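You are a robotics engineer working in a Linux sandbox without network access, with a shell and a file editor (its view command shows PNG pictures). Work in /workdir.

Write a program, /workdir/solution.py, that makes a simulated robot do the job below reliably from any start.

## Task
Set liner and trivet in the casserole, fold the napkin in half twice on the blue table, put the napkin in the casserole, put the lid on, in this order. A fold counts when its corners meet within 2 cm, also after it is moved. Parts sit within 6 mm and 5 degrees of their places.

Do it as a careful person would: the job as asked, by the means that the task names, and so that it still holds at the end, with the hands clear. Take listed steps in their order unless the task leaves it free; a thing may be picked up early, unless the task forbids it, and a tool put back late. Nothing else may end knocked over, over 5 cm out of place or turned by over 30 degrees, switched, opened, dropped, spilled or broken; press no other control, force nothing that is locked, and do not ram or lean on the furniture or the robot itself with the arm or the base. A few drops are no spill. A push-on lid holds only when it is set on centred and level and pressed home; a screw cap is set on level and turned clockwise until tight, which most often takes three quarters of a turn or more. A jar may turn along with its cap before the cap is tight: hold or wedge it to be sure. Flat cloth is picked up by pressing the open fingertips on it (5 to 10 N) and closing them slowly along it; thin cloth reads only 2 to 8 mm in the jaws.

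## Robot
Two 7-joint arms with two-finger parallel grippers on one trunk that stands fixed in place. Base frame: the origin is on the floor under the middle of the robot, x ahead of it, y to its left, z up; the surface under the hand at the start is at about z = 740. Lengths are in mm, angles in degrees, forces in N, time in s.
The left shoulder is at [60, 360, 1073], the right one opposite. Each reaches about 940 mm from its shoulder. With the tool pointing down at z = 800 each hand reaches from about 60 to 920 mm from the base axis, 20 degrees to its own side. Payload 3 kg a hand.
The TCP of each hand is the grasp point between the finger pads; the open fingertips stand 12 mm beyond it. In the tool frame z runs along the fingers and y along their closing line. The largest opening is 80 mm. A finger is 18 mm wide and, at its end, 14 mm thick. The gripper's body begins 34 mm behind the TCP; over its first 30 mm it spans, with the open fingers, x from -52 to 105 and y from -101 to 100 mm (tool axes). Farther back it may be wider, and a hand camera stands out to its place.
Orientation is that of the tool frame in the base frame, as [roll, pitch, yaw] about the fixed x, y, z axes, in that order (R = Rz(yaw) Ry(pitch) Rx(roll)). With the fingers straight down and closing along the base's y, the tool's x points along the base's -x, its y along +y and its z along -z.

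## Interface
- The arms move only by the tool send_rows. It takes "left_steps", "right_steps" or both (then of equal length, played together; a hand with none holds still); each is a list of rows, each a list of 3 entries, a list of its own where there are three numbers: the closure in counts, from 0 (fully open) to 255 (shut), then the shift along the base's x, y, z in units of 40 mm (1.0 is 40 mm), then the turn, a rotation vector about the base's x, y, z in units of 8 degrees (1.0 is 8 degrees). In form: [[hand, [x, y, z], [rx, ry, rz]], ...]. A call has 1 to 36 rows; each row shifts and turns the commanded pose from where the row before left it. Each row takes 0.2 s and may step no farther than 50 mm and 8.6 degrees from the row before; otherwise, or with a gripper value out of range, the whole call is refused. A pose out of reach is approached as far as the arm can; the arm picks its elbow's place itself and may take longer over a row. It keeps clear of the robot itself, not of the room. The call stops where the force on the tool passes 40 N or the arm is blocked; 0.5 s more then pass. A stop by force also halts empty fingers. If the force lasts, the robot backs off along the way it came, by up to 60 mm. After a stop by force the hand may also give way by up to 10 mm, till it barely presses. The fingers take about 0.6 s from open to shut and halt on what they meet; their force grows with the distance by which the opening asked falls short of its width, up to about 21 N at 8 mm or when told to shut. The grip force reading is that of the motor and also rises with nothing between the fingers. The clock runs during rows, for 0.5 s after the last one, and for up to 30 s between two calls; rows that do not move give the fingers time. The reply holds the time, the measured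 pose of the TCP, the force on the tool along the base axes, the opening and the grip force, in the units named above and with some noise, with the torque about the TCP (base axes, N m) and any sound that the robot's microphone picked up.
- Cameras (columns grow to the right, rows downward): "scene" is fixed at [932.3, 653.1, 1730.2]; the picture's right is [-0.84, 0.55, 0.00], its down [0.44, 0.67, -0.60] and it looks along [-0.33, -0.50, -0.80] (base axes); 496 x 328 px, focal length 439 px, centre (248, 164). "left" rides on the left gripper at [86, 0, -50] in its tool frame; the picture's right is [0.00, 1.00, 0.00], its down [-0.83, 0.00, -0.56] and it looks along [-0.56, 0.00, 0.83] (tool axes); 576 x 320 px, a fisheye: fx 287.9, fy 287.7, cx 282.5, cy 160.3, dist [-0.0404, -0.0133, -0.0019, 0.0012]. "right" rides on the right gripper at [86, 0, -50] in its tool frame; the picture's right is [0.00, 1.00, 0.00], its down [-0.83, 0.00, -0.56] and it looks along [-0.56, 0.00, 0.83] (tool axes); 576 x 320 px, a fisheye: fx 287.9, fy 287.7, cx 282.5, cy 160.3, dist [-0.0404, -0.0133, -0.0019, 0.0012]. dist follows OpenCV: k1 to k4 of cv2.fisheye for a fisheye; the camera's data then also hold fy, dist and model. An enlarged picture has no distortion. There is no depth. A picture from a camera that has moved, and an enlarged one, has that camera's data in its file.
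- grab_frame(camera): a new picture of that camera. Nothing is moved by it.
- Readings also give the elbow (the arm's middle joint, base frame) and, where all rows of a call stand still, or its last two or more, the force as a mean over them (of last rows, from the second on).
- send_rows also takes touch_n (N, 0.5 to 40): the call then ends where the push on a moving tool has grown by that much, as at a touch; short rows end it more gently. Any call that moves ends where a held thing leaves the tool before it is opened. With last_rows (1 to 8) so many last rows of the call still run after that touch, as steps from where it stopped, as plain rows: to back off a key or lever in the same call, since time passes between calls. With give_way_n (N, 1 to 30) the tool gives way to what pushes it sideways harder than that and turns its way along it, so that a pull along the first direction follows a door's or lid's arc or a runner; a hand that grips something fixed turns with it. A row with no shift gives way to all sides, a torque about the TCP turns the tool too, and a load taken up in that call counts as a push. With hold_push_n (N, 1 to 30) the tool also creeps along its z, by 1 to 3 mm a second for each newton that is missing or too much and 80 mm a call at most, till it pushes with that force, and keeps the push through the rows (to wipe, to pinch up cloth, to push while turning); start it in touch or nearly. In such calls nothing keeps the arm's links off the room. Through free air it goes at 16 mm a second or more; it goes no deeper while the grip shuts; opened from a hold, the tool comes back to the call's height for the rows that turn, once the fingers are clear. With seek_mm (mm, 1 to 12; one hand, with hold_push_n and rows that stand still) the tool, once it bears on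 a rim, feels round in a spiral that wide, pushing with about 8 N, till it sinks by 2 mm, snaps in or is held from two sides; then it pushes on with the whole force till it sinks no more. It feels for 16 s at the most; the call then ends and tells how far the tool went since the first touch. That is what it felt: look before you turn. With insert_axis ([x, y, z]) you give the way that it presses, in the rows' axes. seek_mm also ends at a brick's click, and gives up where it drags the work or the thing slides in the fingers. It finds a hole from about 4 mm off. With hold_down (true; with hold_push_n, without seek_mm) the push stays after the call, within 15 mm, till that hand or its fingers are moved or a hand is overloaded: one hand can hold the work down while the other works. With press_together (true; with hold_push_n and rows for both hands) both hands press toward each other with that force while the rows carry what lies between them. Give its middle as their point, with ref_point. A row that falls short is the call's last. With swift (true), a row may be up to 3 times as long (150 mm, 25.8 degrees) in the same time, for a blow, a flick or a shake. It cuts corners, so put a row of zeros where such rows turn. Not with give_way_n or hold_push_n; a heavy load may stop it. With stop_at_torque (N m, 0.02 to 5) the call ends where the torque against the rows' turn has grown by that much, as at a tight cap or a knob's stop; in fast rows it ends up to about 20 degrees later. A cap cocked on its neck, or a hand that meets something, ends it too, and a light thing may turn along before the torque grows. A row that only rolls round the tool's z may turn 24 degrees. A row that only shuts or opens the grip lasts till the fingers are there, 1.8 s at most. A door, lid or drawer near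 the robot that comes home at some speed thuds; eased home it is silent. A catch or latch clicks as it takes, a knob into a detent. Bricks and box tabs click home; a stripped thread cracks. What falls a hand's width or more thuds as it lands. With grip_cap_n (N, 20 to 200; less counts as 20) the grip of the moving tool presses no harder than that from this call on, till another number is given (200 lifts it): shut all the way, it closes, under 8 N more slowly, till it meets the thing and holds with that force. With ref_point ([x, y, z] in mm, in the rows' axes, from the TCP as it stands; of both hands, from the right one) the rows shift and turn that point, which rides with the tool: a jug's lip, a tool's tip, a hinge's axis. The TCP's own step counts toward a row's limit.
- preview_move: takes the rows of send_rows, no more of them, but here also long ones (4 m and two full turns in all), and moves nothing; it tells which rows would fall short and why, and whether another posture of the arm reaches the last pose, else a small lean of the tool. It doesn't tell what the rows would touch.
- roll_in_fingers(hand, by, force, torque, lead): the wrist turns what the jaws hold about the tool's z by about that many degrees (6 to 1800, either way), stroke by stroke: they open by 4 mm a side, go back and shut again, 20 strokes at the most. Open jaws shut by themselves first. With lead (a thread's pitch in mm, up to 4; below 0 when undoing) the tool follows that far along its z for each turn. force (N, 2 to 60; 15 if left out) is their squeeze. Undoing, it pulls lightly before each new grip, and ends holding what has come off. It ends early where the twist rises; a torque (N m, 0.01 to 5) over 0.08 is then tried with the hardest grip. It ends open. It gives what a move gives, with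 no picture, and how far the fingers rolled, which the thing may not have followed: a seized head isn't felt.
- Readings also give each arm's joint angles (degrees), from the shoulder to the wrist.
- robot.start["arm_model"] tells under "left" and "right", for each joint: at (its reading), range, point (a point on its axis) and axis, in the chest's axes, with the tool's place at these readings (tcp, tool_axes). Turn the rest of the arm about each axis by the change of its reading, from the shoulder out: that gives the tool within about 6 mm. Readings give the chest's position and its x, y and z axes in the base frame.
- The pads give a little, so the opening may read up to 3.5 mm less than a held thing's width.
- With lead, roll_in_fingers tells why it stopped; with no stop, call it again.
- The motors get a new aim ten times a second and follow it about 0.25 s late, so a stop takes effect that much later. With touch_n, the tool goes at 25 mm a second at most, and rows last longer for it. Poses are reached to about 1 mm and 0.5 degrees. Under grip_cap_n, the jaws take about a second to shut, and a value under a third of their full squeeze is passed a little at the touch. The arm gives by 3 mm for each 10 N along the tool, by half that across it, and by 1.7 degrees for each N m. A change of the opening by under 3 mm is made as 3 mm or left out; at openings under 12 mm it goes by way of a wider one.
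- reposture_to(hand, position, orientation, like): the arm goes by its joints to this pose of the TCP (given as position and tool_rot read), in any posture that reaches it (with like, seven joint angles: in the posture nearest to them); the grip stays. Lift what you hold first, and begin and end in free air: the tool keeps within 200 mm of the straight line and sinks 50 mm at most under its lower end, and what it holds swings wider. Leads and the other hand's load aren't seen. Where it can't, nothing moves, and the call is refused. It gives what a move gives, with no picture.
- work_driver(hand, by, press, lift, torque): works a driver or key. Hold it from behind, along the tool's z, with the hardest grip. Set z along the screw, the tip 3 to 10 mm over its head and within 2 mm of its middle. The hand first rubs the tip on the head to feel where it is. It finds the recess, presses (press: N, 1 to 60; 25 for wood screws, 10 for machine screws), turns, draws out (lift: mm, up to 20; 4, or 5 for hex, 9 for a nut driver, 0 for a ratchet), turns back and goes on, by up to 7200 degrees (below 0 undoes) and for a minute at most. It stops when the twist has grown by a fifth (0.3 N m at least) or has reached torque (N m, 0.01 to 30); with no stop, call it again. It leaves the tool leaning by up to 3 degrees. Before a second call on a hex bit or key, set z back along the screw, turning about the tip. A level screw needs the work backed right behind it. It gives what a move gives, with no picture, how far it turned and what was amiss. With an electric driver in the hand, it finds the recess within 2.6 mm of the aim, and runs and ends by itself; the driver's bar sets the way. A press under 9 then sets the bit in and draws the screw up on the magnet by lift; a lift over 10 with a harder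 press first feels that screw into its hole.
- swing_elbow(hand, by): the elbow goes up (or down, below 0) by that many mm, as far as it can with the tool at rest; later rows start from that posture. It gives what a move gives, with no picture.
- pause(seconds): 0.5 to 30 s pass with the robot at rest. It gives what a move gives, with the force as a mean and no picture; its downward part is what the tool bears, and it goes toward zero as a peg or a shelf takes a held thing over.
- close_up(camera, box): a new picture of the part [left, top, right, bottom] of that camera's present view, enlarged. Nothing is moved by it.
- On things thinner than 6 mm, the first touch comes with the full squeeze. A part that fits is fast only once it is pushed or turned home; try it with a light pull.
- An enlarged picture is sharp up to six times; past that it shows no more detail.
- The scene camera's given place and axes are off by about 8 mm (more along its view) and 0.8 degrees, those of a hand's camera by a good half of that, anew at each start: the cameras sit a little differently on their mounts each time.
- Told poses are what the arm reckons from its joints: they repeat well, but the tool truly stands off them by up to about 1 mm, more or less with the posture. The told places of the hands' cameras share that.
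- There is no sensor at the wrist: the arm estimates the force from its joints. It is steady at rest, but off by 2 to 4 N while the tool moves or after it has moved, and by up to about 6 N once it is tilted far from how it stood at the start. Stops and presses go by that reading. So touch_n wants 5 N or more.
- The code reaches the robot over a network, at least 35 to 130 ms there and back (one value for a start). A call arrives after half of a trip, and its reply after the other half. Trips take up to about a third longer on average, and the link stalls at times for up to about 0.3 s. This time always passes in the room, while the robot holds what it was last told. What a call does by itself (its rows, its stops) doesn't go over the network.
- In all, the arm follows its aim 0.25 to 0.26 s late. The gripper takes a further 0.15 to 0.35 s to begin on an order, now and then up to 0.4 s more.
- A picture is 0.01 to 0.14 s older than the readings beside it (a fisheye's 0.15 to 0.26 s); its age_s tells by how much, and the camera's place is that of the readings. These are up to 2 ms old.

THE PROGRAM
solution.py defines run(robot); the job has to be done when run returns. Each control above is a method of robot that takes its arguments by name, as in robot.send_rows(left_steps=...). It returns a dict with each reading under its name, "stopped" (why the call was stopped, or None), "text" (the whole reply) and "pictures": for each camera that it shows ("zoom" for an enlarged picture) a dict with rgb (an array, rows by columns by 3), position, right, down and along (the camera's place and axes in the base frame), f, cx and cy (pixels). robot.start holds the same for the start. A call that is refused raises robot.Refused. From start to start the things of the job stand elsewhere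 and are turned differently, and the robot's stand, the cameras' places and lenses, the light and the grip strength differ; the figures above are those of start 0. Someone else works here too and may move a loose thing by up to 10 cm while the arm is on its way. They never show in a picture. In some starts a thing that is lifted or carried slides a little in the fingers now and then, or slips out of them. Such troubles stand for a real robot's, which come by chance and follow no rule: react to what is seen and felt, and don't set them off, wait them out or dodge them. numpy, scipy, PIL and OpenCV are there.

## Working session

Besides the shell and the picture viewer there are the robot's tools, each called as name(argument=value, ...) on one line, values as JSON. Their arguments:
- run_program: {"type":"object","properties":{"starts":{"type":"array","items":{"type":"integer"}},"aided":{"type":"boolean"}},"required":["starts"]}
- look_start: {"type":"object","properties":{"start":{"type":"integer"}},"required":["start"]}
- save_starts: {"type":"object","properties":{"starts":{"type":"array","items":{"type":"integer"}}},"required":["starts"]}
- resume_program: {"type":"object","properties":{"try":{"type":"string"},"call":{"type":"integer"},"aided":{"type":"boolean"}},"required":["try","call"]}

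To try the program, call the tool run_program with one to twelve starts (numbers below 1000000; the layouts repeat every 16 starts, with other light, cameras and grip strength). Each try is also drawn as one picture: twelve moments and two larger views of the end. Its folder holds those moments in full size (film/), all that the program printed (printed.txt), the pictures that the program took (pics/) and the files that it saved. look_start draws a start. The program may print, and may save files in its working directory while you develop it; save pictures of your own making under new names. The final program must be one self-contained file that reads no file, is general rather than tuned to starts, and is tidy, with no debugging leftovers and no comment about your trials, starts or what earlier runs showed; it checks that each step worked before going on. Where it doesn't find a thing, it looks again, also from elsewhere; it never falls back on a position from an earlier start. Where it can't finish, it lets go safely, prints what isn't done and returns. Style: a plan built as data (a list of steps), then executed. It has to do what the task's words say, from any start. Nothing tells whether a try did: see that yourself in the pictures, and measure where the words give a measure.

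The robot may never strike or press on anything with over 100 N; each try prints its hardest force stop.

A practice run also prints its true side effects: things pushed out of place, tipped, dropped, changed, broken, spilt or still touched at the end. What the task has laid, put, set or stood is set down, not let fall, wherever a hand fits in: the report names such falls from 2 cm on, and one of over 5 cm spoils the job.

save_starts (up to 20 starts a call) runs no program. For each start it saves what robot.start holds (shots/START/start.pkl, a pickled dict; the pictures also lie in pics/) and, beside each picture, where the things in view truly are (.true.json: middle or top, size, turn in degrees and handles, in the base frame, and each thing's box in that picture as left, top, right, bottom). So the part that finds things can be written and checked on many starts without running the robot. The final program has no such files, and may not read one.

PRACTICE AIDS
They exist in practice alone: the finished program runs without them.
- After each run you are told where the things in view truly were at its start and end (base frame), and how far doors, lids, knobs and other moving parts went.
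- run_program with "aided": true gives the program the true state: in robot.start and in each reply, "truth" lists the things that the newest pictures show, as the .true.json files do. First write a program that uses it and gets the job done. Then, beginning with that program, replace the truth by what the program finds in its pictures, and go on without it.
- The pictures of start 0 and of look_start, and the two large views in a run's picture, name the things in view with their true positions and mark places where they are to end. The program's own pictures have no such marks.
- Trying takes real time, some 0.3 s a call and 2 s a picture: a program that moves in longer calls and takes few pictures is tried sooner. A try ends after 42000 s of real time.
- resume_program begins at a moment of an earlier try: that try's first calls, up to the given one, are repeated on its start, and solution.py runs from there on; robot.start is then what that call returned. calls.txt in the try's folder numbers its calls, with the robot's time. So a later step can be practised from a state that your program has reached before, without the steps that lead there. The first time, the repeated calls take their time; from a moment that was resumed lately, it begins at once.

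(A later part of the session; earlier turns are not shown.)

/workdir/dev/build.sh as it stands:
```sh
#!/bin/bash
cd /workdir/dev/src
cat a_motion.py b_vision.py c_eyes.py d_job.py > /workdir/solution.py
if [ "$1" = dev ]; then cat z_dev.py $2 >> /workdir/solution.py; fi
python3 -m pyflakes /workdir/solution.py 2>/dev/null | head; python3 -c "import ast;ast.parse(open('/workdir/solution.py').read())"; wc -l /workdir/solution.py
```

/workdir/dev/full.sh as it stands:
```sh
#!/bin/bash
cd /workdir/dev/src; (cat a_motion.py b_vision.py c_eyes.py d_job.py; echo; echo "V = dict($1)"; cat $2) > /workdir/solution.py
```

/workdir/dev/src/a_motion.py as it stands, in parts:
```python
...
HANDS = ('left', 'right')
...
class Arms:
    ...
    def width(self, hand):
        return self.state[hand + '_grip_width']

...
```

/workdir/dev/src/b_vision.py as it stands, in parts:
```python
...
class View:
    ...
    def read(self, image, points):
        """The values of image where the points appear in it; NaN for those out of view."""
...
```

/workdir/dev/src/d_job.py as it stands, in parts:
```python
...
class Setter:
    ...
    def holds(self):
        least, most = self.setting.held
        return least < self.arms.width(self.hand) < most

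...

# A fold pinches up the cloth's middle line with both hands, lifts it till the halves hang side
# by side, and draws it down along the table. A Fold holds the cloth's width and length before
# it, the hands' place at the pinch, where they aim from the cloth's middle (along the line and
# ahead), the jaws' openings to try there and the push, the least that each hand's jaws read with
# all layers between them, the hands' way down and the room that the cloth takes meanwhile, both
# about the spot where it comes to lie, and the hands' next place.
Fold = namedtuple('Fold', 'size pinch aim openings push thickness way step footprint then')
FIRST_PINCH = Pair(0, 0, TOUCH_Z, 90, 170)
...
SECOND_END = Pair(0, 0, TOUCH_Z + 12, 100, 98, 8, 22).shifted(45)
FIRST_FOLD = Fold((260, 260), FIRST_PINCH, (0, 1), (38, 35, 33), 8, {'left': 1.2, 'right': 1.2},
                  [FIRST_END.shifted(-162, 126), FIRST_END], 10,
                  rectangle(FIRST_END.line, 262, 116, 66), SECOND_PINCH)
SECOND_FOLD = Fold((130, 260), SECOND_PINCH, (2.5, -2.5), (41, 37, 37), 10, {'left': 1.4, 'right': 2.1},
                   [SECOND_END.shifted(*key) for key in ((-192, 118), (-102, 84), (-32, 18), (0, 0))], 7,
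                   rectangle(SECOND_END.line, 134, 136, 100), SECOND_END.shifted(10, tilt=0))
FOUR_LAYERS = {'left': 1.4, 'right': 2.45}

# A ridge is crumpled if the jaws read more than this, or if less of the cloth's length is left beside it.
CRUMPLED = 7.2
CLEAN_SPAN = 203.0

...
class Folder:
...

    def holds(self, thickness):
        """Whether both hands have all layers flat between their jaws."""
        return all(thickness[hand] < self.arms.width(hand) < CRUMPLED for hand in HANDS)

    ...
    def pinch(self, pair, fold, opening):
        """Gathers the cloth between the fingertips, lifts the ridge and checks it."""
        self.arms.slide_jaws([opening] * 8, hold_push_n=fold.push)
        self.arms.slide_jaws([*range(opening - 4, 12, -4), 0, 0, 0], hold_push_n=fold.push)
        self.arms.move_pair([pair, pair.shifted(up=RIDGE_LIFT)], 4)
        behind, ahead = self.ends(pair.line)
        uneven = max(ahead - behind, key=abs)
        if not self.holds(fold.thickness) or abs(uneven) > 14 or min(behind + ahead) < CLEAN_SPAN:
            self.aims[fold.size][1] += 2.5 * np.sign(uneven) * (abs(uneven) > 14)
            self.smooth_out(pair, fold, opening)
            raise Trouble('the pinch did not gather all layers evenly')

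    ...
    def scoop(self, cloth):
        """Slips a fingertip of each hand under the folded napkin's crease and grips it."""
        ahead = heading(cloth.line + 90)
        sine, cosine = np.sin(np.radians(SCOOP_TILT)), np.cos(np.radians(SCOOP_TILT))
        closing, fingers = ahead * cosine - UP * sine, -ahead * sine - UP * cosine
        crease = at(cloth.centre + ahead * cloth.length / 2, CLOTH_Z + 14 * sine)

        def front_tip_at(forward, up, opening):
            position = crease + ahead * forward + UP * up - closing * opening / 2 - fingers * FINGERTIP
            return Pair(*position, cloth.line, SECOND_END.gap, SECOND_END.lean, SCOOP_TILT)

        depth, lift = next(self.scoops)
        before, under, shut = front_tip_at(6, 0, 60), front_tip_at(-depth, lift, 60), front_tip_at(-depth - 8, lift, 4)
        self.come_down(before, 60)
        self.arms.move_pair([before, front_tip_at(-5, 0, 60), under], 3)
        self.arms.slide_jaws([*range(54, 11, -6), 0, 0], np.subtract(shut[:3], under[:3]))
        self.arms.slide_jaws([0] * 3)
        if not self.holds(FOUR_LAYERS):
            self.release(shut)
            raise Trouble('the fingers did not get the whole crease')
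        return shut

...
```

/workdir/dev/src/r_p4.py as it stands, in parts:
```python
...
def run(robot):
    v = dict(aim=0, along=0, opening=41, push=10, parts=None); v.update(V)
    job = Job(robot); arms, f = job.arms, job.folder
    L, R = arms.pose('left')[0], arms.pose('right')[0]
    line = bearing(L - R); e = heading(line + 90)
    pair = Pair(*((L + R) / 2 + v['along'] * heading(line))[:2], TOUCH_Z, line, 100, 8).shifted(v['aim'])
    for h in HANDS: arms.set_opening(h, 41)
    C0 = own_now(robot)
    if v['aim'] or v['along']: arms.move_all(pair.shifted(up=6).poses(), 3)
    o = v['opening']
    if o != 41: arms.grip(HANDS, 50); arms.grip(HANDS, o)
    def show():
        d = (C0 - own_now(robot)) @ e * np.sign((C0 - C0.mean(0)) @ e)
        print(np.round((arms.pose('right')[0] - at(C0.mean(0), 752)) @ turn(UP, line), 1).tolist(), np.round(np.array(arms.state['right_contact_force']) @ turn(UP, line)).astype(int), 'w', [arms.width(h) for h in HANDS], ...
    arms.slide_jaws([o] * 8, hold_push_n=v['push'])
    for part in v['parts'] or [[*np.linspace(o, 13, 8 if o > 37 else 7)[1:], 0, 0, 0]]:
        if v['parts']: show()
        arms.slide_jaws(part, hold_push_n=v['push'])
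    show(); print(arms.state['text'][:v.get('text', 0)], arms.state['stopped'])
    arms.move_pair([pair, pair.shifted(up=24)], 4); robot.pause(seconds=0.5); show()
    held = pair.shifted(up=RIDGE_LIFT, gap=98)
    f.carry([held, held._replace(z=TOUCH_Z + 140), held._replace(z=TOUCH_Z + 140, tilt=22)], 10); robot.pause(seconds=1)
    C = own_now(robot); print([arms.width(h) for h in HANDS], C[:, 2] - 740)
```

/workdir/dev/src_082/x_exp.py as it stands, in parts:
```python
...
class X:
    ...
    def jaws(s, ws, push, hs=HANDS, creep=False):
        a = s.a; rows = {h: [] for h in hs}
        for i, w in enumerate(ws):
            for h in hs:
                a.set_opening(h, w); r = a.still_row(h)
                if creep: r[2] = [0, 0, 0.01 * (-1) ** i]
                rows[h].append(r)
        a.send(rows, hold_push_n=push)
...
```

```bash
cd /workdir/dev && python3 - <<'E'
def sub(f,a,b):
    s=open('src/'+f).read(); assert s.count(a)==1,(f,a,s.count(a)); open('src/'+f,'w').write(s.replace(a,b))
sub('d_job.py','''# A fold pinches up the cloth's middle line''','''# The least that each hand's jaws read with all layers between them, and the most if these lie flat.
Layers = namedtuple('Layers', 'left right most')
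TWO_PINCHED = Layers(1.2, 1.2, 3.5)
FOUR_PINCHED = Layers(1.4, 2.1, 7.2)
FOUR_SCOOPED = Layers(1.4, 2.45, 7.2)

# A fold pinches up the cloth's middle line''')
sub('d_job.py','''# ahead), the jaws' openings to try there and the push, the least that each hand's jaws read with
# all layers between them, the hands' way down and the room that the cloth takes meanwhile, both
# about the spot where it comes to lie, and the hands' next place.
Fold = namedtuple('Fold', 'size pinch aim openings push thickness way''','''# ahead), the jaws' openings to try there, the push and the layers that it gathers, the hands' way
# down and the room that the cloth takes meanwhile, both about the spot where it comes to lie,
# and the hands' next place.
Fold = namedtuple('Fold', 'size pinch aim openings push layers way''')
sub('d_job.py',"(38, 35, 33), 8, {'left': 1.2, 'right': 1.2},","(38, 35, 33), 8, TWO_PINCHED,")
sub('d_job.py',"(2.5, -2.5), (41, 37, 37), 10, {'left': 1.4, 'right': 2.1},","(2.5, -2), (37, 33, 37, 41), 10, FOUR_PINCHED,")
sub('d_job.py','''FOUR_LAYERS = {'left': 1.4, 'right': 2.45}

# A ridge is crumpled if the jaws read more than this, or if less of the cloth's length is left beside it.
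CRUMPLED = 7.2
''','''
# A ridge that leaves less of the cloth's length beside it has pleats in it.
''')
sub('d_job.py','''    def holds(self, thickness):
        """Whether both hands have all layers flat between their jaws."""
        return all(thickness[hand] < self.arms.width(hand) < CRUMPLED for hand in HANDS)''','''    def holds(self, layers):
        """Whether both hands have all layers flat between their jaws."""
        return all(getattr(layers, hand) < self.arms.width(hand) < layers.most for hand in HANDS)''')
sub('d_job.py',"fold.thickness","fold.layers")
sub('d_job.py',"self.holds(FOUR_LAYERS)","self.holds(FOUR_SCOOPED)")
E
./build.sh dev
```

```text
1385 /workdir/solution.py
```

run_program(starts=[143,158,159,167,169,176,177,178,180,181,20004,20008], aided=true)

```text
start 143: the program ran to its end; ended at 499 s after 261 calls; force stops 0; side effects: none; picture: runs/093_start143/film.png
truly, at the start (base frame, mm): casserole middle [499.0, -134.0, 768.0], turned 11.0 degrees; steel liner middle [487.0, -423.0, 767.0], turned 179.0 degrees; steel trivet middle [630.0, 499.0, 750.0], turned 116.0 degrees; napkin middle [520.0, 188.0, 741.0], its own corners [[384.0, 308.0, 741.0], [405.0, 50.0, 743.0], [656.0, 67.0, 743.0], [642.0, 325.0, 742.0]], 100% lying open; blue table top [700.0, 50.0, 740.0], turned -90.0 degrees; casserole top [499.0, -134.0, 756.0], turned 11.0 degrees; casserole lid middle [850.0, 70.0, 763.0], turned 177.0 degrees
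truly, at the end (base frame, mm): casserole middle [499.0, -134.0, 768.0], turned 11.0 degrees; steel liner middle [499.0, -133.0, 775.0], turned 180.0 degrees; blue table top [700.0, 50.0, 740.0], turned -90.0 degrees; casserole lid middle [500.0, -132.0, 817.0], turned 177.0 degrees
Done.

start 158: the program ran to its end; ended at 531 s after 280 calls; force stops 0; side effects: none; picture: runs/093_start158/film.png
truly, at the start (base frame, mm): casserole middle [563.0, -42.0, 768.0], turned -86.0 degrees; steel liner middle [593.0, -367.0, 767.0], turned 60.0 degrees; steel trivet middle [511.0, 587.0, 750.0], turned 79.0 degrees; napkin middle [545.0, 233.0, 741.0], its own corners [[408.0, 352.0, 741.0], [431.0, 94.0, 742.0], [682.0, 113.0, 743.0], [666.0, 371.0, 742.0]], 100% lying open; blue table top [750.0, 100.0, 740.0], turned -90.0 degrees; casserole top [563.0, -42.0, 756.0], turned -86.0 degrees; casserole lid middle [882.0, 107.0, 763.0], turned -92.0 degrees
truly, at the end (base frame, mm): casserole middle [563.0, -42.0, 768.0], turned -86.0 degrees; steel liner middle [564.0, -44.0, 775.0], turned 60.0 degrees; steel trivet middle [564.0, -43.0, 762.0], turned 81.0 degrees; blue table top [750.0, 100.0, 740.0], turned -90.0 degrees; casserole lid middle [565.0, -45.0, 817.0], turned -93.0 degrees
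put the lid on: the lid has been moved
Done.

start 159: the program ran to its end; ended at 466 s after 287 calls; force stops 0; side effects: none; picture: runs/093_start159/film.png
truly, at the start (base frame, mm): casserole middle [499.0, -134.0, 768.0], turned 11.0 degrees; steel liner middle [487.0, -423.0, 767.0], turned 179.0 degrees; steel trivet middle [630.0, 499.0, 750.0], turned 116.0 degrees; napkin middle [520.0, 188.0, 741.0], its own corners [[384.0, 308.0, 741.0], [405.0, 50.0, 743.0], [656.0, 67.0, 743.0], [642.0, 325.0, 742.0]], 100% lying open; blue table top [700.0, 50.0, 740.0], turned -90.0 degrees; casserole top [499.0, -134.0, 756.0], turned 11.0 degrees; casserole lid middle [850.0, 70.0, 763.0], turned 177.0 degrees
truly, at the end (base frame, mm): casserole middle [498.0, -134.0, 768.0], turned 11.0 degrees; steel liner middle [499.0, -134.0, 775.0], turned 178.0 degrees; steel trivet middle [499.0, -132.0, 762.0], turned 113.0 degrees; napkin middle [540.0, 222.0, 746.0], its own corners [[624.0, 231.0, 758.0], [571.0, 221.0, 741.0], [605.0, 167.0, 741.0], [607.0, 156.0, 742.0]], 30% lying open; blue table top [700.0, 50.0, 740.0], turned -90.0 degrees; casserole top [498.0, -134.0, 756.0], turned 11.0 degrees; casserole lid middle [850.0, 70.0, 763.0], turned 177.0 degrees
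fold the napkin in half again: the pinch did not gather all layers evenly
fold the napkin in half again: the corners do not meet
fold the napkin in half again: the napkin does not lie as it should for this fold
fold the napkin in half again: the napkin does not lie as it should for this fold
fold the napkin in half again: the napkin does not lie as it should for this fold
fold the napkin in half again: the napkin does not lie as it should for this fold
fold the napkin in half again: the napkin does not lie as it should for this fold
fold the napkin in half again: the napkin does not lie as it should for this fold
fold the napkin in half again: the napkin does not lie as it should for this fold
fold the napkin in half again: the napkin does not lie as it should for this fold
Not done: fold the napkin in half again; put the napkin in the casserole; put the lid on

start 167: the program ran to its end; ended at 486 s after 265 calls; force stops 0; side effects: none; picture: runs/093_start167/film.png
truly, at the start (base frame, mm): casserole middle [624.0, -67.0, 768.0], turned -89.0 degrees; steel liner middle [652.0, -337.0, 767.0], turned -5.0 degrees; steel trivet middle [688.0, 542.0, 750.0], turned 50.0 degrees; napkin middle [620.0, 238.0, 741.0], its own corners [[484.0, 358.0, 741.0], [505.0, 100.0, 743.0], [756.0, 117.0, 743.0], [742.0, 375.0, 742.0]], 100% lying open; blue table top [800.0, 100.0, 740.0], turned -90.0 degrees; casserole top [624.0, -67.0, 756.0], turned -89.0 degrees; casserole lid middle [902.0, 143.0, 763.0], turned 88.0 degrees
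truly, at the end (base frame, mm): casserole middle [621.0, -66.0, 768.0], turned -89.0 degrees; steel liner middle [623.0, -66.0, 775.0], turned -8.0 degrees; blue table top [800.0, 100.0, 740.0], turned -90.0 degrees; casserole lid middle [624.0, -66.0, 817.0], turned 89.0 degrees
Done.

start 169: the program ran to its end; ended at 555 s after 291 calls; force stops 0; side effects: none; picture: runs/093_start169/film.png
truly, at the start (base frame, mm): casserole middle [550.0, -176.0, 768.0], turned 177.0 degrees; steel liner middle [523.0, -487.0, 767.0], turned -179.0 degrees; steel trivet middle [671.0, 474.0, 750.0], turned 165.0 degrees; napkin middle [570.0, 138.0, 741.0], its own corners [[434.0, 258.0, 741.0], [455.0, 0.0, 743.0], [706.0, 17.0, 743.0], [692.0, 275.0, 742.0]], 100% lying open; blue table top [750.0, 0.0, 740.0], turned -90.0 degrees; casserole top [550.0, -176.0, 756.0], turned 177.0 degrees; casserole lid middle [912.0, -101.0, 763.0], turned 67.0 degrees
truly, at the end (base frame, mm): casserole middle [550.0, -176.0, 768.0], turned 177.0 degrees; steel liner middle [552.0, -176.0, 775.0], turned -179.0 degrees; steel trivet middle [553.0, -174.0, 762.0], turned 165.0 degrees; blue table top [750.0, 0.0, 740.0], turned -90.0 degrees; casserole lid middle [552.0, -176.0, 817.0], turned 67.0 degrees
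Done.

start 176: the program ran to its end; ended at 486 s after 263 calls; force stops 0; side effects: none; picture: runs/093_start176/film.png
truly, at the start (base frame, mm): casserole middle [498.0, -149.0, 768.0], turned -96.0 degrees; steel liner middle [669.0, -461.0, 767.0], turned -122.0 degrees; steel trivet middle [554.0, 423.0, 750.0], turned 29.0 degrees; napkin middle [500.0, 133.0, 741.0], its own corners [[367.0, 257.0, 741.0], [380.0, -2.0, 742.0], [632.0, 8.0, 743.0], [626.0, 267.0, 742.0]], 100% lying open; blue table top [700.0, 0.0, 740.0], turned -90.0 degrees; casserole top [498.0, -149.0, 756.0], turned -96.0 degrees; casserole lid middle [856.0, 51.0, 763.0], turned -134.0 degrees
truly, at the end (base frame, mm): casserole middle [496.0, -149.0, 768.0], turned -96.0 degrees; blue table top [700.0, 0.0, 740.0], turned -90.0 degrees; casserole lid middle [499.0, -149.0, 817.0], turned -135.0 degrees
Done.

start 177: the program ran to its end; ended at 526 s after 290 calls; force stops 0; side effects: none; picture: runs/093_start177/film.png
truly, at the start (base frame, mm): casserole middle [540.0, -216.0, 768.0], turned -106.0 degrees; steel liner middle [477.0, -517.0, 767.0], turned -87.0 degrees; steel trivet middle [647.0, 397.0, 750.0], turned 77.0 degrees; napkin middle [520.0, 88.0, 741.0], its own corners [[384.0, 208.0, 741.0], [405.0, -50.0, 743.0], [656.0, -33.0, 743.0], [642.0, 225.0, 742.0]], 100% lying open; blue table top [700.0, -50.0, 740.0], turned -90.0 degrees; casserole top [540.0, -216.0, 756.0], turned -106.0 degrees; casserole lid middle [857.0, 0.0, 763.0], turned 103.0 degrees
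truly, at the end (base frame, mm): casserole middle [539.0, -216.0, 768.0], turned -105.0 degrees; steel liner middle [540.0, -216.0, 775.0], turned -86.0 degrees; steel trivet middle [541.0, -215.0, 762.0], turned 78.0 degrees; blue table top [700.0, -50.0, 740.0], turned -90.0 degrees; casserole lid middle [541.0, -217.0, 817.0], turned 103.0 degrees
set the liner in the casserole: the liner has been moved
Done.

start 178: the program ran to its end; ended at 444 s after 288 calls; force stops 0; side effects: none; picture: runs/093_start178/film.png
truly, at the start (base frame, mm): casserole middle [496.0, -159.0, 768.0], turned -91.0 degrees; steel liner middle [523.0, -466.0, 767.0], turned -34.0 degrees; steel trivet middle [578.0, 430.0, 750.0], turned -170.0 degrees; napkin middle [520.0, 138.0, 741.0], its own corners [[384.0, 258.0, 741.0], [405.0, 0.0, 743.0], [656.0, 17.0, 743.0], [642.0, 275.0, 742.0]], 100% lying open; blue table top [700.0, 0.0, 740.0], turned -90.0 degrees; casserole top [496.0, -159.0, 756.0], turned -91.0 degrees; casserole lid middle [844.0, 65.0, 763.0], turned 87.0 degrees
truly, at the end (base frame, mm): casserole middle [496.0, -159.0, 768.0], turned -91.0 degrees; steel liner middle [497.0, -160.0, 775.0], turned -37.0 degrees; steel trivet middle [497.0, -158.0, 762.0], turned -172.0 degrees; napkin middle [541.0, 179.0, 744.0], its own corners [[630.0, 166.0, 741.0], [626.0, 175.0, 741.0], [603.0, 118.0, 741.0], [609.0, 118.0, 744.0]], 30% lying open; blue table top [700.0, 0.0, 740.0], turned -90.0 degrees; casserole top [496.0, -159.0, 756.0], turned -91.0 degrees; casserole lid middle [844.0, 65.0, 763.0], turned 87.0 degrees
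fold the napkin in half again: the corners do not meet
fold the napkin in half again: the napkin does not lie as it should for this fold
fold the napkin in half again: the napkin does not lie as it should for this fold
fold the napkin in half again: the napkin does not lie as it should for this fold
fold the napkin in half again: the napkin does not lie as it should for this fold
fold the napkin in half again: the napkin does not lie as it should for this fold
fold the napkin in half again: the napkin does not lie as it should for this fold
fold the napkin in half again: the napkin does not lie as it should for this fold
fold the napkin in half again: the napkin does not lie as it should for this fold
fold the napkin in half again: the napkin does not lie as it should for this fold
Not done: fold the napkin in half again; put the napkin in the casserole; put the lid on

start 180: the program ran to its end; ended at 504 s after 287 calls; force stops 0; side effects: none; picture: runs/093_start180/film.png
truly, at the start (base frame, mm): casserole middle [492.0, -195.0, 768.0], turned -94.0 degrees; steel liner middle [550.0, -504.0, 767.0], turned 64.0 degrees; steel trivet middle [501.0, 405.0, 750.0], turned -61.0 degrees; napkin middle [520.0, 88.0, 741.0], its own corners [[384.0, 208.0, 741.0], [405.0, -50.0, 743.0], [656.0, -33.0, 743.0], [642.0, 225.0, 742.0]], 100% lying open; blue table top [700.0, -50.0, 740.0], turned -90.0 degrees; casserole top [492.0, -195.0, 756.0], turned -94.0 degrees; casserole lid middle [867.0, 42.0, 763.0], turned 65.0 degrees
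truly, at the end (base frame, mm): casserole middle [492.0, -195.0, 768.0], turned -94.0 degrees; blue table top [700.0, -50.0, 740.0], turned -90.0 degrees; casserole lid middle [493.0, -193.0, 817.0], turned 65.0 degrees
set the trivet in the liner: the trivet has been moved
Done.

start 181: the program ran to its end; ended at 557 s after 308 calls; force stops 1, the hardest at 40 N; side effects: none; picture: runs/093_start181/film.png
truly, at the start (base frame, mm): casserole middle [504.0, -244.0, 768.0], turned 90.0 degrees; steel liner middle [544.0, -521.0, 767.0], turned -10.0 degrees; steel trivet middle [439.0, 422.0, 750.0], turned -20.0 degrees; napkin middle [520.0, 88.0, 741.0], its own corners [[384.0, 208.0, 741.0], [405.0, -50.0, 743.0], [656.0, -33.0, 743.0], [642.0, 225.0, 742.0]], 100% lying open; blue table top [700.0, -50.0, 740.0], turned -90.0 degrees; casserole top [504.0, -244.0, 756.0], turned 90.0 degrees; casserole lid middle [821.0, 22.0, 763.0], turned -107.0 degrees
truly, at the end (base frame, mm): casserole middle [504.0, -243.0, 768.0], turned 90.0 degrees; steel liner middle [505.0, -243.0, 775.0], turned -8.0 degrees; steel trivet middle [506.0, -242.0, 762.0], turned -23.0 degrees; napkin middle [503.0, -247.0, 758.0], its own corners [[540.0, -328.0, 760.0], [539.0, -325.0, 758.0], [534.0, -326.0, 757.0], [538.0, -327.0, 762.0]], 27% lying open; blue table top [700.0, -50.0, 740.0], turned -90.0 degrees; casserole lid middle [505.0, -242.0, 817.0], turned -107.0 degrees
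fold the napkin in half again: the pinch did not gather all layers evenly
Done.

start 20004: the program ran to its end; ended at 551 s after 299 calls; force stops 0; side effects: none; picture: runs/093_start20004/film.png
truly, at the start (base frame, mm): casserole middle [492.0, -195.0, 768.0], turned -94.0 degrees; steel liner middle [550.0, -504.0, 767.0], turned 64.0 degrees; steel trivet middle [501.0, 405.0, 750.0], turned -61.0 degrees; napkin middle [520.0, 88.0, 741.0], its own corners [[384.0, 208.0, 741.0], [405.0, -50.0, 743.0], [656.0, -33.0, 743.0], [642.0, 225.0, 742.0]], 100% lying open; blue table top [700.0, -50.0, 740.0], turned -90.0 degrees; casserole top [492.0, -195.0, 756.0], turned -94.0 degrees; casserole lid middle [867.0, 42.0, 763.0], turned 65.0 degrees
truly, at the end (base frame, mm): casserole middle [492.0, -195.0, 768.0], turned -94.0 degrees; blue table top [700.0, -50.0, 740.0], turned -90.0 degrees; casserole lid middle [494.0, -194.0, 817.0], turned 65.0 degrees
Done.

start 20008: the program ran to its end; ended at 485 s after 272 calls; force stops 0; side effects: none; picture: runs/093_start20008/film.png
truly, at the start (base frame, mm): casserole middle [494.0, -245.0, 768.0], turned -91.0 degrees; steel liner middle [493.0, -565.0, 767.0], turned -121.0 degrees; steel trivet middle [643.0, 386.0, 750.0], turned 94.0 degrees; napkin middle [482.0, 34.0, 741.0], its own corners [[349.0, 157.0, 741.0], [363.0, -101.0, 742.0], [615.0, -90.0, 743.0], [607.0, 168.0, 742.0]], 100% lying open; blue table top [700.0, -100.0, 740.0], turned -90.0 degrees; casserole top [494.0, -245.0, 756.0], turned -91.0 degrees; casserole lid middle [822.0, 41.0, 763.0], turned 1.0 degrees
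truly, at the end (base frame, mm): casserole middle [494.0, -245.0, 768.0], turned -91.0 degrees; steel liner middle [495.0, -245.0, 775.0], turned -121.0 degrees; napkin middle [497.0, -246.0, 758.0], its own corners [[537.0, -324.0, 760.0], [536.0, -321.0, 758.0], [531.0, -325.0, 757.0], [535.0, -325.0, 761.0]], 27% lying open; blue table top [700.0, -100.0, 740.0], turned -90.0 degrees; casserole lid middle [496.0, -243.0, 817.0], turned 1.0 degrees
Done.
```

```bash
cd /workdir/dev && python3 fs.py 093 | cut -c1-420
```

```text
143: e-59,-57 l0,-1 [122,122,110,110] w[3.6,3.4] d[19,22,19,22] r[3.6,3.1] 128x127 S12[[3,7],[-4,11],[-3,1]] | sc[2.2,3.9] r[2.2,3.9] 125x125 S6[[1,2],[-3,5],[-2,1]]
158: e-60,-59 l1,0 [116,119,108,114] w[3.8,2.9] d[19,22,20,23] r[3.8,2.9] 127x128 S17[[5,4],[-4,16],[-2,1]] | sc[2.6,3.2] r[2.6,3.2] 123x128 S15[[1,1],[-7,12],[-4,8]]
159: e-58,-57 l2,-1 [124,124,118,116] w[3,1.9] d[8,11,19,20] !! e-66,-51 l-5,-9 [126,121,112,122] w[3.4,2.2] d[6,11,16,17] r[3.3,2.2] 138x123 S79[[3,54],[-58,34],[-69,34]] !! !! !! !! !! !! !! !! !!
167: e-59,-58 l0,1 [120,120,108,112] w[4.6,2.8] d[19,20,19,22] r[4.6,2.8] 127x128 S12[[4,2],[-5,10],[-4,1]] | sc[2.5,3.4] r[2.5,3.4] 125x126 S9[[3,0],[-3,7],[0,0]]
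169: e-60,-56 l0,-1 [120,122,110,111] w[3.6,3.1] d[20,21,19,21] r[3.4,3.1] 128x128 S11[[4,7],[-3,10],[-2,0]] | sc[2.2,4] r[2.2,3.9] 127x125 S6[[2,3],[-2,4],[-1,0]]
176: e-60,-57 l0,-1 [120,127,111,114] w[2.2,2.9] d[18,18,18,18] r[2.2,2.9] 126x129 S11[[5,4],[-2,11],[-2,2]] | sc[2.2,3.2] r[2.2,3.2] 126x126 S7[[3,1],[-2,6],[-1,1]]
177: e-58,-54 l0,0 [122,128,112,113] w[3.3,3.3] d[19,18,20,19] r[3.3,3] 128x128 S12[[3,8],[-3,11],[-3,1]] | sc[2.3,4] r[2.6,4] 126x126 S8[[1,3],[-4,6],[-1,0]]
178: e-59,-57 l0,0 [130,127,114,114] w[3.6,2.2] d[11,12,21,20] r[3.6,1.8] 132x129 S61[[10,3],[-42,36],[-43,30]] !! !! !! !! !! !! !! !! !! !!
180: e-59,-56 l-2,-1 [118,118,108,110] w[3.5,3.3] d[20,23,21,23] r[3.5,3.3] 127x128 S9[[6,2],[0,8],[-2,1]] | sc[2.3,3.2] r[2.3,3.2] 125x127 S6[[2,2],[0,5],[-1,2]]
181: e-58,-58 l2,1 [122,120,108,112] w[3.9,2.1] d[19,21,19,23] !! e-69,-60 l-8,1 [113,116,108,112] w[3.4,3.1] d[10,17,17,17] r[3.4,3.1] 126x129 S11[[7,3],[-1,10],[0,1]] | sc[2.1,3.1] r[2.1,3.1] 124x125 S7[[3,2],[0,6],[1,2]]
20004: e-60,-58 l0,-1 [122,126,110,113] w[3.7,3.7] d[20,20,20,20] r[3.4,3.4] 127x128 S12[[4,3],[-3,11],[-4,1]] | sc[2.4,3.4] r[2.4,3.4] 126x126 S6[[3,1],[0,5],[-1,1]]
20008: e-59,-57 l1,0 [124,122,110,109] w[4.3,4.3] d[18,22,17,22] r[4.3,4.2] 127x128 S11[[7,4],[0,9],[-3,2]] | sc[2.2,4.1] r[2.2,4.1] 125x125 S7[[2,2],[-3,5],[-2,1]]
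```

```bash
cd /workdir/runs && grep -h "'push'" */printed.txt | cut -c1-110 | sort | uniq -c | head -20; grep -h " variant" 0[0-6]*/log.txt | sed 's/.*variant//' | sort | uniq -c | tr -s ' ' | tr '\n' ';'; head -8 ../dev/src/y_pinch.py ../dev/src/y_p2.py ../dev/src/y_re.py | cut -c1-200; grep -B2 -A2 "STOP" 093_start181/log.txt | tr -s ' ' | cut -c1-220
```

```text
      1 VARIANT 0 {'k': 0, 'off1': 0, 'tilt1': 20, 'w1': 56, 'w': 56, 'push': 10, 'off': 0}
      1 VARIANT 0 {'w': 42, 'push': 10, 'sep': 100, 'lean': 8}
      1 VARIANT 0 {'w': 60, 'push': 10, 'lat': 0}
      1 VARIANT 0 {'w': 60, 'push': 10, 'sep': 100, 'lean': 8}
      1 VARIANT 1 {'k': 1, 'off1': 2.5, 'tilt1': 20, 'w1': 56, 'w': 56, 'push': 10, 'off': 2.5}
      1 VARIANT 1 {'w': 38, 'push': 10, 'sep': 100, 'lean': 8}
      1 VARIANT 1 {'w': 50, 'push': 10, 'sep': 100, 'lean': 8}
      1 VARIANT 1 {'w': 70, 'push': 10, 'lat': 0}
      1 VARIANT 10 {'k': 10, 'off1': 0, 'tilt1': 20, 'w1': 56, 'w': 64, 'push': 13, 'off': 2.5}
      1 VARIANT 2 {'k': 2, 'off1': 0, 'tilt1': 20, 'w1': 56, 'w': 64, 'push': 10, 'off': 2.5}
      1 VARIANT 2 {'w': 42, 'push': 10, 'sep': 100, 'lean': 8}
      1 VARIANT 2 {'w': 80, 'push': 10, 'lat': 0}
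      1 VARIANT 3 {'k': 3, 'off1': 2.5, 'tilt1': 20, 'w1': 56, 'w': 64, 'push': 10, 'off': 0}
      1 VARIANT 3 {'w': 50, 'push': 10, 'sep': 110, 'lean': 0}
      1 VARIANT 3 {'w': 60, 'push': 14, 'lat': 0}
      1 VARIANT 4 {'k': 4, 'off1': 0, 'tilt1': 20, 'w1': 56, 'w': 56, 'push': 10, 'off': 2.5}
      1 VARIANT 4 {'w': 70, 'push': 10, 'lat': -10}
      1 VARIANT 5 {'k': 5, 'off1': 2.5, 'tilt1': 20, 'w1': 56, 'w': 56, 'push': 10, 'off': 2.5}
      1 VARIANT 5 {'w': 70, 'push': 10, 'lat': 10}
      1 VARIANT 6 {'k': 6, 'off1': 0, 'tilt1': 20, 'w1': 56, 'w': 64, 'push': 13, 'off': 0}
 29 0; 30 1; 26 2; 5 22 10; 3 3; 5 4; 6 40 15; 7 44 10; 7 47 10; 1 5; 34 square;==> ../dev/src/y_pinch.py <==
def pinch(f, pair, fold):
    arms = f.arms
    rng = np.random.default_rng(int(abs(arms.robot.start['left_position'][0] * 1000 + arms.robot.start['right_position'][1] * 10)) + SEED + fold.size[0])
    V = (V1, V2)[fold is SECOND_FOLD]; w, stop, clear, push, off = V[rng.integers(len(V))]
    centre = np.array(pair[:3]); pair = pair.about(heading(pair.line) * off)
    f.come_down(pair.shifted(up=6), w)
    b = f.ends(pair.line); C0 = own(); e = heading(pair.line + 90)
    def drawn():

==> ../dev/src/y_p2.py <==

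def key(f): return int(abs(f.arms.robot.start['left_position'][0] * 10 + f.arms.robot.start['right_position'][1] * 10))
END = FIRST_END.shifted(up=7, tilt=22)
STRESS = FIRST_FOLD._replace(way=[END.shifted(-162, 122), END])
class Rolled(Pair):
    def poses(self):
        half = heading(self.line) * self.gap / 2
        return {'left': (np.array(self[:3]) + half + UP * 1.0, tool(self.line - 180, self.lean + 8, -self.tilt)),

==> ../dev/src/y_re.py <==
VARS = [(44, 10), (47, 10), (40, 15), (22, 10)]
STARTS = [0, 1, 2, 3, 4, 5, 6, 7, 10, 11, 13, 15]
N = [0]
_fold = Folder.fold
def fold_(f, fold):
    if fold.size[0] == 260:
        end = FIRST_END.shifted(up=7, tilt=22); fold = fold._replace(way=[end.shifted(-155, 120), end])
    else:
 136 #99 held liner off guess [ 0.1 -0.2 -0.1] tilt 0.1 su 0.72 err [0.5 0.7 0.2] true tilt 0
 142 #102 lowered liner [0.9, 0.7, -1.4] z 810.1 False above seat 16.7
 144 #104 STOP stopped in row 1 (right hand): the force on the tool passed its limit at 40 N (the readings are [598, -77, 1106] [395, -248, 811] [0, -1, -2] [2, -1, 0]
 152 #109 posture left [ 320. 480. 1080.] [-24. -50. -1. 160. -0. 70. -24.] [-115. 282. 1337.] dt 3.3
 157 #111 posture right [ 530. -197. 1048.] [ 36. 6. -11. 113. -14. 84. -31.] [ 162. -306. 1379.] dt 2.2
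```

```bash
cd /workdir/dev && for s in 159 178; do grep "extent.*True" ../runs/093_start$s/log.txt | sed -n 2p | cut -c1-12; done; sed -i "s/for h in HANDS: arms.set_opening(h, 41)/o0 = 41 if arms.width('left') > 39 else 37\n    for h in HANDS: arms.set_opening(h, o0)/; s/if o != 41/if o != o0/; s/line, 100, 8).shifted/line, 100, v.get('lean', 8)).shifted/; s/if v\['aim'\] or v\['along'\]:/if v['aim'] or v['along'] or 'lean' in v:/" src/r_p4.py; ./full.sh 'opening=37, push=15' r_p4.py
```

```text
  317 #194  
  347 #215  
```

resume_program(try="093_start159", call=194, aided=true)

```text
start 159: the program ran to its end; ended at 338 s after 11 calls; force stops 0; side effects: roti cloth is still touched; picture: runs/094_start159/film.png
truly, at the start (base frame, mm): casserole middle [499.0, -134.0, 768.0], turned 11.0 degrees; steel liner middle [487.0, -423.0, 767.0], turned 179.0 degrees; steel trivet middle [630.0, 499.0, 750.0], turned 116.0 degrees; napkin middle [520.0, 188.0, 741.0], its own corners [[384.0, 308.0, 741.0], [405.0, 50.0, 743.0], [656.0, 67.0, 743.0], [642.0, 325.0, 742.0]], 100% lying open; blue table top [700.0, 50.0, 740.0], turned -90.0 degrees; casserole top [499.0, -134.0, 756.0], turned 11.0 degrees; casserole lid middle [850.0, 70.0, 763.0], turned 177.0 degrees
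truly, at the end (base frame, mm): casserole middle [498.0, -134.0, 768.0], turned 11.0 degrees; steel liner middle [499.0, -134.0, 775.0], turned 178.0 degrees; steel trivet middle [499.0, -132.0, 762.0], turned 113.0 degrees; napkin middle [532.0, 216.0, 827.0], its own corners [[574.0, 177.0, 763.0], [570.0, 172.0, 764.0], [573.0, 167.0, 767.0], [585.0, 181.0, 769.0]], 6% lying open; blue table top [700.0, 50.0, 740.0], turned -90.0 degrees; casserole top [498.0, -134.0, 756.0], turned 11.0 degrees; casserole lid middle [850.0, 70.0, 763.0], turned 177.0 degrees
[14.9, -4.0, 3.8] [ 0  1 16] w [3.6, 4.1] d [13 20 12 20]
 None
[13.2, -2.2, 26.3] [ 2 -1 -1] w [3.4, 3.6] d [19 22 18 23]
[3.4, 3.6] [23. 24. 27. 29.]
```

resume_program(try="093_start178", call=215, aided=true)

```text
start 178: the program ran to its end; ended at 369 s after 11 calls; force stops 0; side effects: roti cloth is still touched; picture: runs/095_start178/film.png
truly, at the start (base frame, mm): casserole middle [496.0, -159.0, 768.0], turned -91.0 degrees; steel liner middle [523.0, -466.0, 767.0], turned -34.0 degrees; steel trivet middle [578.0, 430.0, 750.0], turned -170.0 degrees; napkin middle [520.0, 138.0, 741.0], its own corners [[384.0, 258.0, 741.0], [405.0, 0.0, 743.0], [656.0, 17.0, 743.0], [642.0, 275.0, 742.0]], 100% lying open; blue table top [700.0, 0.0, 740.0], turned -90.0 degrees; casserole top [496.0, -159.0, 756.0], turned -91.0 degrees; casserole lid middle [844.0, 65.0, 763.0], turned 87.0 degrees
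truly, at the end (base frame, mm): casserole middle [496.0, -159.0, 768.0], turned -91.0 degrees; steel liner middle [497.0, -160.0, 775.0], turned -37.0 degrees; steel trivet middle [497.0, -158.0, 762.0], turned -172.0 degrees; napkin middle [526.0, 181.0, 823.0], its own corners [[546.0, 161.0, 741.0], [543.0, 156.0, 743.0], [574.0, 134.0, 767.0], [592.0, 148.0, 774.0]], 8% lying open; blue table top [700.0, 0.0, 740.0], turned -90.0 degrees; casserole top [496.0, -159.0, 756.0], turned -91.0 degrees; casserole lid middle [844.0, 65.0, 763.0], turned 87.0 degrees
[13.7, -2.9, 3.0] [-1  2 14] w [4.0, 1.8] d [ 6 11 14 20]
 None
[12.9, -1.2, 26.2] [ 1 -1  0] w [3.6, 1.8] d [11 13 22 21]
[3.6, 1.8] [ 1.  3. 27. 34.]
```

```bash
cd /workdir/dev; cat build.sh; wc -l src/*; grep -n "SECOND_FOLD\|FIRST_FOLD\|FOUR_PINCHED\|TWO_PINCHED" -A2 src/d_job.py | head -80; diff src/d_job.py src_082/d_job.py
```

```text
#!/bin/bash
cd /workdir/dev/src
cat a_motion.py b_vision.py c_eyes.py d_job.py > /workdir/solution.py
if [ "$1" = dev ]; then cat z_dev.py $2 >> /workdir/solution.py; fi
python3 -m pyflakes /workdir/solution.py 2>/dev/null | head; python3 -c "import ast;ast.parse(open('/workdir/solution.py').read())"; wc -l /workdir/solution.py
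   286 src/a_motion.py
   281 src/b_vision.py
   137 src/c_eyes.py
   564 src/d_job.py
    13 src/r_cal.py
    31 src/r_p3.py
    29 src/r_p4.py
    24 src/r_pinch.py
    13 src/r_show.py
     6 src/r_sm.py
     8 src/r_sm2.py
    34 src/r_trace.py
    48 src/x_elbow.py
   253 src/x_exp.py
    18 src/x_res.py
   131 src/x_run.py
   115 src/x_run25.py
    20 src/y_drop.py
    20 src/y_drop2.py
    51 src/y_lay.py
    15 src/y_lid.py
    55 src/y_p2.py
    22 src/y_pinch.py
    14 src/y_re.py
    21 src/y_rim.py
    76 src/y_stress.py
    12 src/y_stress2.py
    21 src/y_wide.py
   117 src/z_dev.py
  2435 total
251:TWO_PINCHED = Layers(1.2, 1.2, 3.5)
252:FOUR_PINCHED = Layers(1.4, 2.1, 7.2)
253-FOUR_SCOOPED = Layers(1.4, 2.45, 7.2)
254-
--
266:FIRST_FOLD = Fold((260, 260), FIRST_PINCH, (0, 1), (38, 35, 33), 8, TWO_PINCHED,
267-                  [FIRST_END.shifted(-162, 126), FIRST_END], 10,
268-                  rectangle(FIRST_END.line, 262, 116, 66), SECOND_PINCH)
269:SECOND_FOLD = Fold((130, 260), SECOND_PINCH, (2.5, -2), (37, 33, 37, 41), 10, FOUR_PINCHED,
270-                   [SECOND_END.shifted(*key) for key in ((-192, 118), (-102, 84), (-32, 18), (0, 0))], 7,
271-                   rectangle(SECOND_END.line, 134, 136, 100), SECOND_END.shifted(10, tilt=0))
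--
295:        self.openings = {fold.size: cycle(fold.openings) for fold in (FIRST_FOLD, SECOND_FOLD)}
296:        self.aims = {fold.size: at(fold.aim, 0) for fold in (FIRST_FOLD, SECOND_FOLD)}
297-        self.scoops = cycle(SCOOPS)
298-        self.lifted_for = None
--
473:        cloth = self.with_room(SECOND_FOLD.then, 300)
474-        if not cloth.measures(130, 130):
475-            raise Trouble('the napkin does not lie folded')
--
539:    Step('fold the napkin in half', Job.fold, (FIRST_FOLD,), 6),
540:    Step('fold the napkin in half again', Job.fold, (SECOND_FOLD,), 10),
541-    Step('put the napkin in the casserole', Job.stow, (), 7),
542-    Step('put the lid on', Job.set_in, (LID_ON,), 6),
249,254d248
< # The least that each hand's jaws read with all layers between them, and the most if these lie flat.
< Layers = namedtuple('Layers', 'left right most')
< TWO_PINCHED = Layers(1.2, 1.2, 3.5)
< FOUR_PINCHED = Layers(1.4, 2.1, 7.2)
< FOUR_SCOOPED = Layers(1.4, 2.45, 7.2)
< 
257,261c251,255
< # it, the hands' place at the pinch, where they aim from the cloth's middle (along the line and
< # ahead), the jaws' openings to try there, the push and the layers that it gathers, the hands' way
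< # down and the room that the cloth takes meanwhile, both about the spot where it comes to lie,
< # and the hands' next place.
< Fold = namedtuple('Fold', 'size pinch aim openings push layers way step footprint then')
---
> # it, the hands' place at the pinch, how far ahead of the middle line they aim, the jaws' openings
> # to try there and the push, the least that each hand's jaws read with all layers between them,
> # the hands' way down and the room that the cloth takes meanwhile, both about the spot where it
> # comes to lie, and the hands' next place.
> Fold = namedtuple('Fold', 'size pinch aim openings push thickness way step footprint then')
266c260
< FIRST_FOLD = Fold((260, 260), FIRST_PINCH, (0, 1), (38, 35, 33), 8, TWO_PINCHED,
---
> FIRST_FOLD = Fold((260, 260), FIRST_PINCH, 1, (38, 42, 35), 8, {'left': 1.2, 'right': 1.2},
269c263
< SECOND_FOLD = Fold((130, 260), SECOND_PINCH, (2.5, -2), (37, 33, 37, 41), 10, FOUR_PINCHED,
---
> SECOND_FOLD = Fold((130, 260), SECOND_PINCH, -2.5, (41, 44, 38), 10, {'left': 1.4, 'right': 2.1},
272,274c266,267
< 
< # A ridge that leaves less of the cloth's length beside it has pleats in it.
< CLEAN_SPAN = 203.0
---
> FOUR_LAYERS = {'left': 1.4, 'right': 2.45}
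> CRUMPLED = 7.2
296c289
<         self.aims = {fold.size: at(fold.aim, 0) for fold in (FIRST_FOLD, SECOND_FOLD)}
---
>         self.aims = {fold.size: fold.aim for fold in (FIRST_FOLD, SECOND_FOLD)}
364c357
<     def holds(self, layers):
---
>     def holds(self, thickness):
366c359
<         return all(getattr(layers, hand) < self.arms.width(hand) < layers.most for hand in HANDS)
---
>         return all(thickness[hand] < self.arms.width(hand) < CRUMPLED for hand in HANDS)
368,371c361,364
<     def ends(self, line):
<         """How far the cloth reaches behind and ahead of the fingers, at each hand."""
<         return np.transpose([cloth_ends(view, self.arms.pose(hand)[0], line)
<                              for hand, view in zip(HANDS, self.eyes.views(HANDS))])
---
>     def unevenness(self, line):
>         """How much longer the cloth is ahead of the fingers than behind them, at the worse hand."""
>         ends = [cloth_ends(view, self.arms.pose(hand)[0], line) for hand, view in zip(HANDS, self.eyes.views(HANDS))]
>         return max((ahead - behind for behind, ahead in ends), key=abs)
374,382c367,378
<         """Gathers the cloth between the fingertips, lifts the ridge and checks it."""
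<         self.arms.slide_jaws([opening] * 8, hold_push_n=fold.push)
<         self.arms.slide_jaws([*range(opening - 4, 12, -4), 0, 0, 0], hold_push_n=fold.push)
<         self.arms.move_pair([pair, pair.shifted(up=RIDGE_LIFT)], 4)
<         behind, ahead = self.ends(pair.line)
<         uneven = max(ahead - behind, key=abs)
<         if not self.holds(fold.layers) or abs(uneven) > 14 or min(behind + ahead) < CLEAN_SPAN:
<             self.aims[fold.size][1] += 2.5 * np.sign(uneven) * (abs(uneven) > 14)
<             self.smooth_out(pair, fold, opening)
---
>         """Gathers the cloth between the fingertips and lifts the ridge; a bad gather is smoothed out."""
>         arms, lifted = self.arms, pair.shifted(up=RIDGE_LIFT)
>         arms.slide_jaws([opening] * 8, hold_push_n=fold.push)
>         arms.slide_jaws([*range(opening - 4, 12, -4), 0, 0, 0], hold_push_n=fold.push)
>         arms.move_pair([pair, lifted], 4)
>         uneven = self.unevenness(pair.line)
>         if not self.holds(fold.thickness) or abs(uneven) > 14:
>             self.aims[fold.size] += 2.5 * np.sign(uneven) * (abs(uneven) > 14)
>             arms.move_pair([lifted, pair.shifted(up=4)], 4)
>             arms.slide_jaws([0] * 6, hold_push_n=fold.push)
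>             arms.slide_jaws(range(14, opening + 6, 4), hold_push_n=fold.push)
>             arms.slide_jaws([opening + 4] * 3, UP * 16)
385,391d380
<     def smooth_out(self, pair, fold, opening):
<         """Lowers the ridge and spreads it flat with the fingertips pressed on it."""
<         self.arms.move_pair([pair.shifted(up=RIDGE_LIFT), pair.shifted(up=4)], 4)
<         self.arms.slide_jaws([0] * 6, hold_push_n=fold.push)
<         self.arms.slide_jaws(range(14, opening + 6, 4), hold_push_n=fold.push)
<         self.arms.slide_jaws([opening + 4] * 3, UP * 16)
< 
419c408
<         pair = fold.pinch.about(cloth.centre + turn(UP, cloth.line) @ self.aims[fold.size])._replace(line=cloth.line)
---
>         pair = fold.pinch.about(cloth.centre)._replace(line=cloth.line).shifted(self.aims[fold.size])
451c440
<         if not self.holds(FOUR_SCOOPED):
---
>         if not self.holds(FOUR_LAYERS):
```

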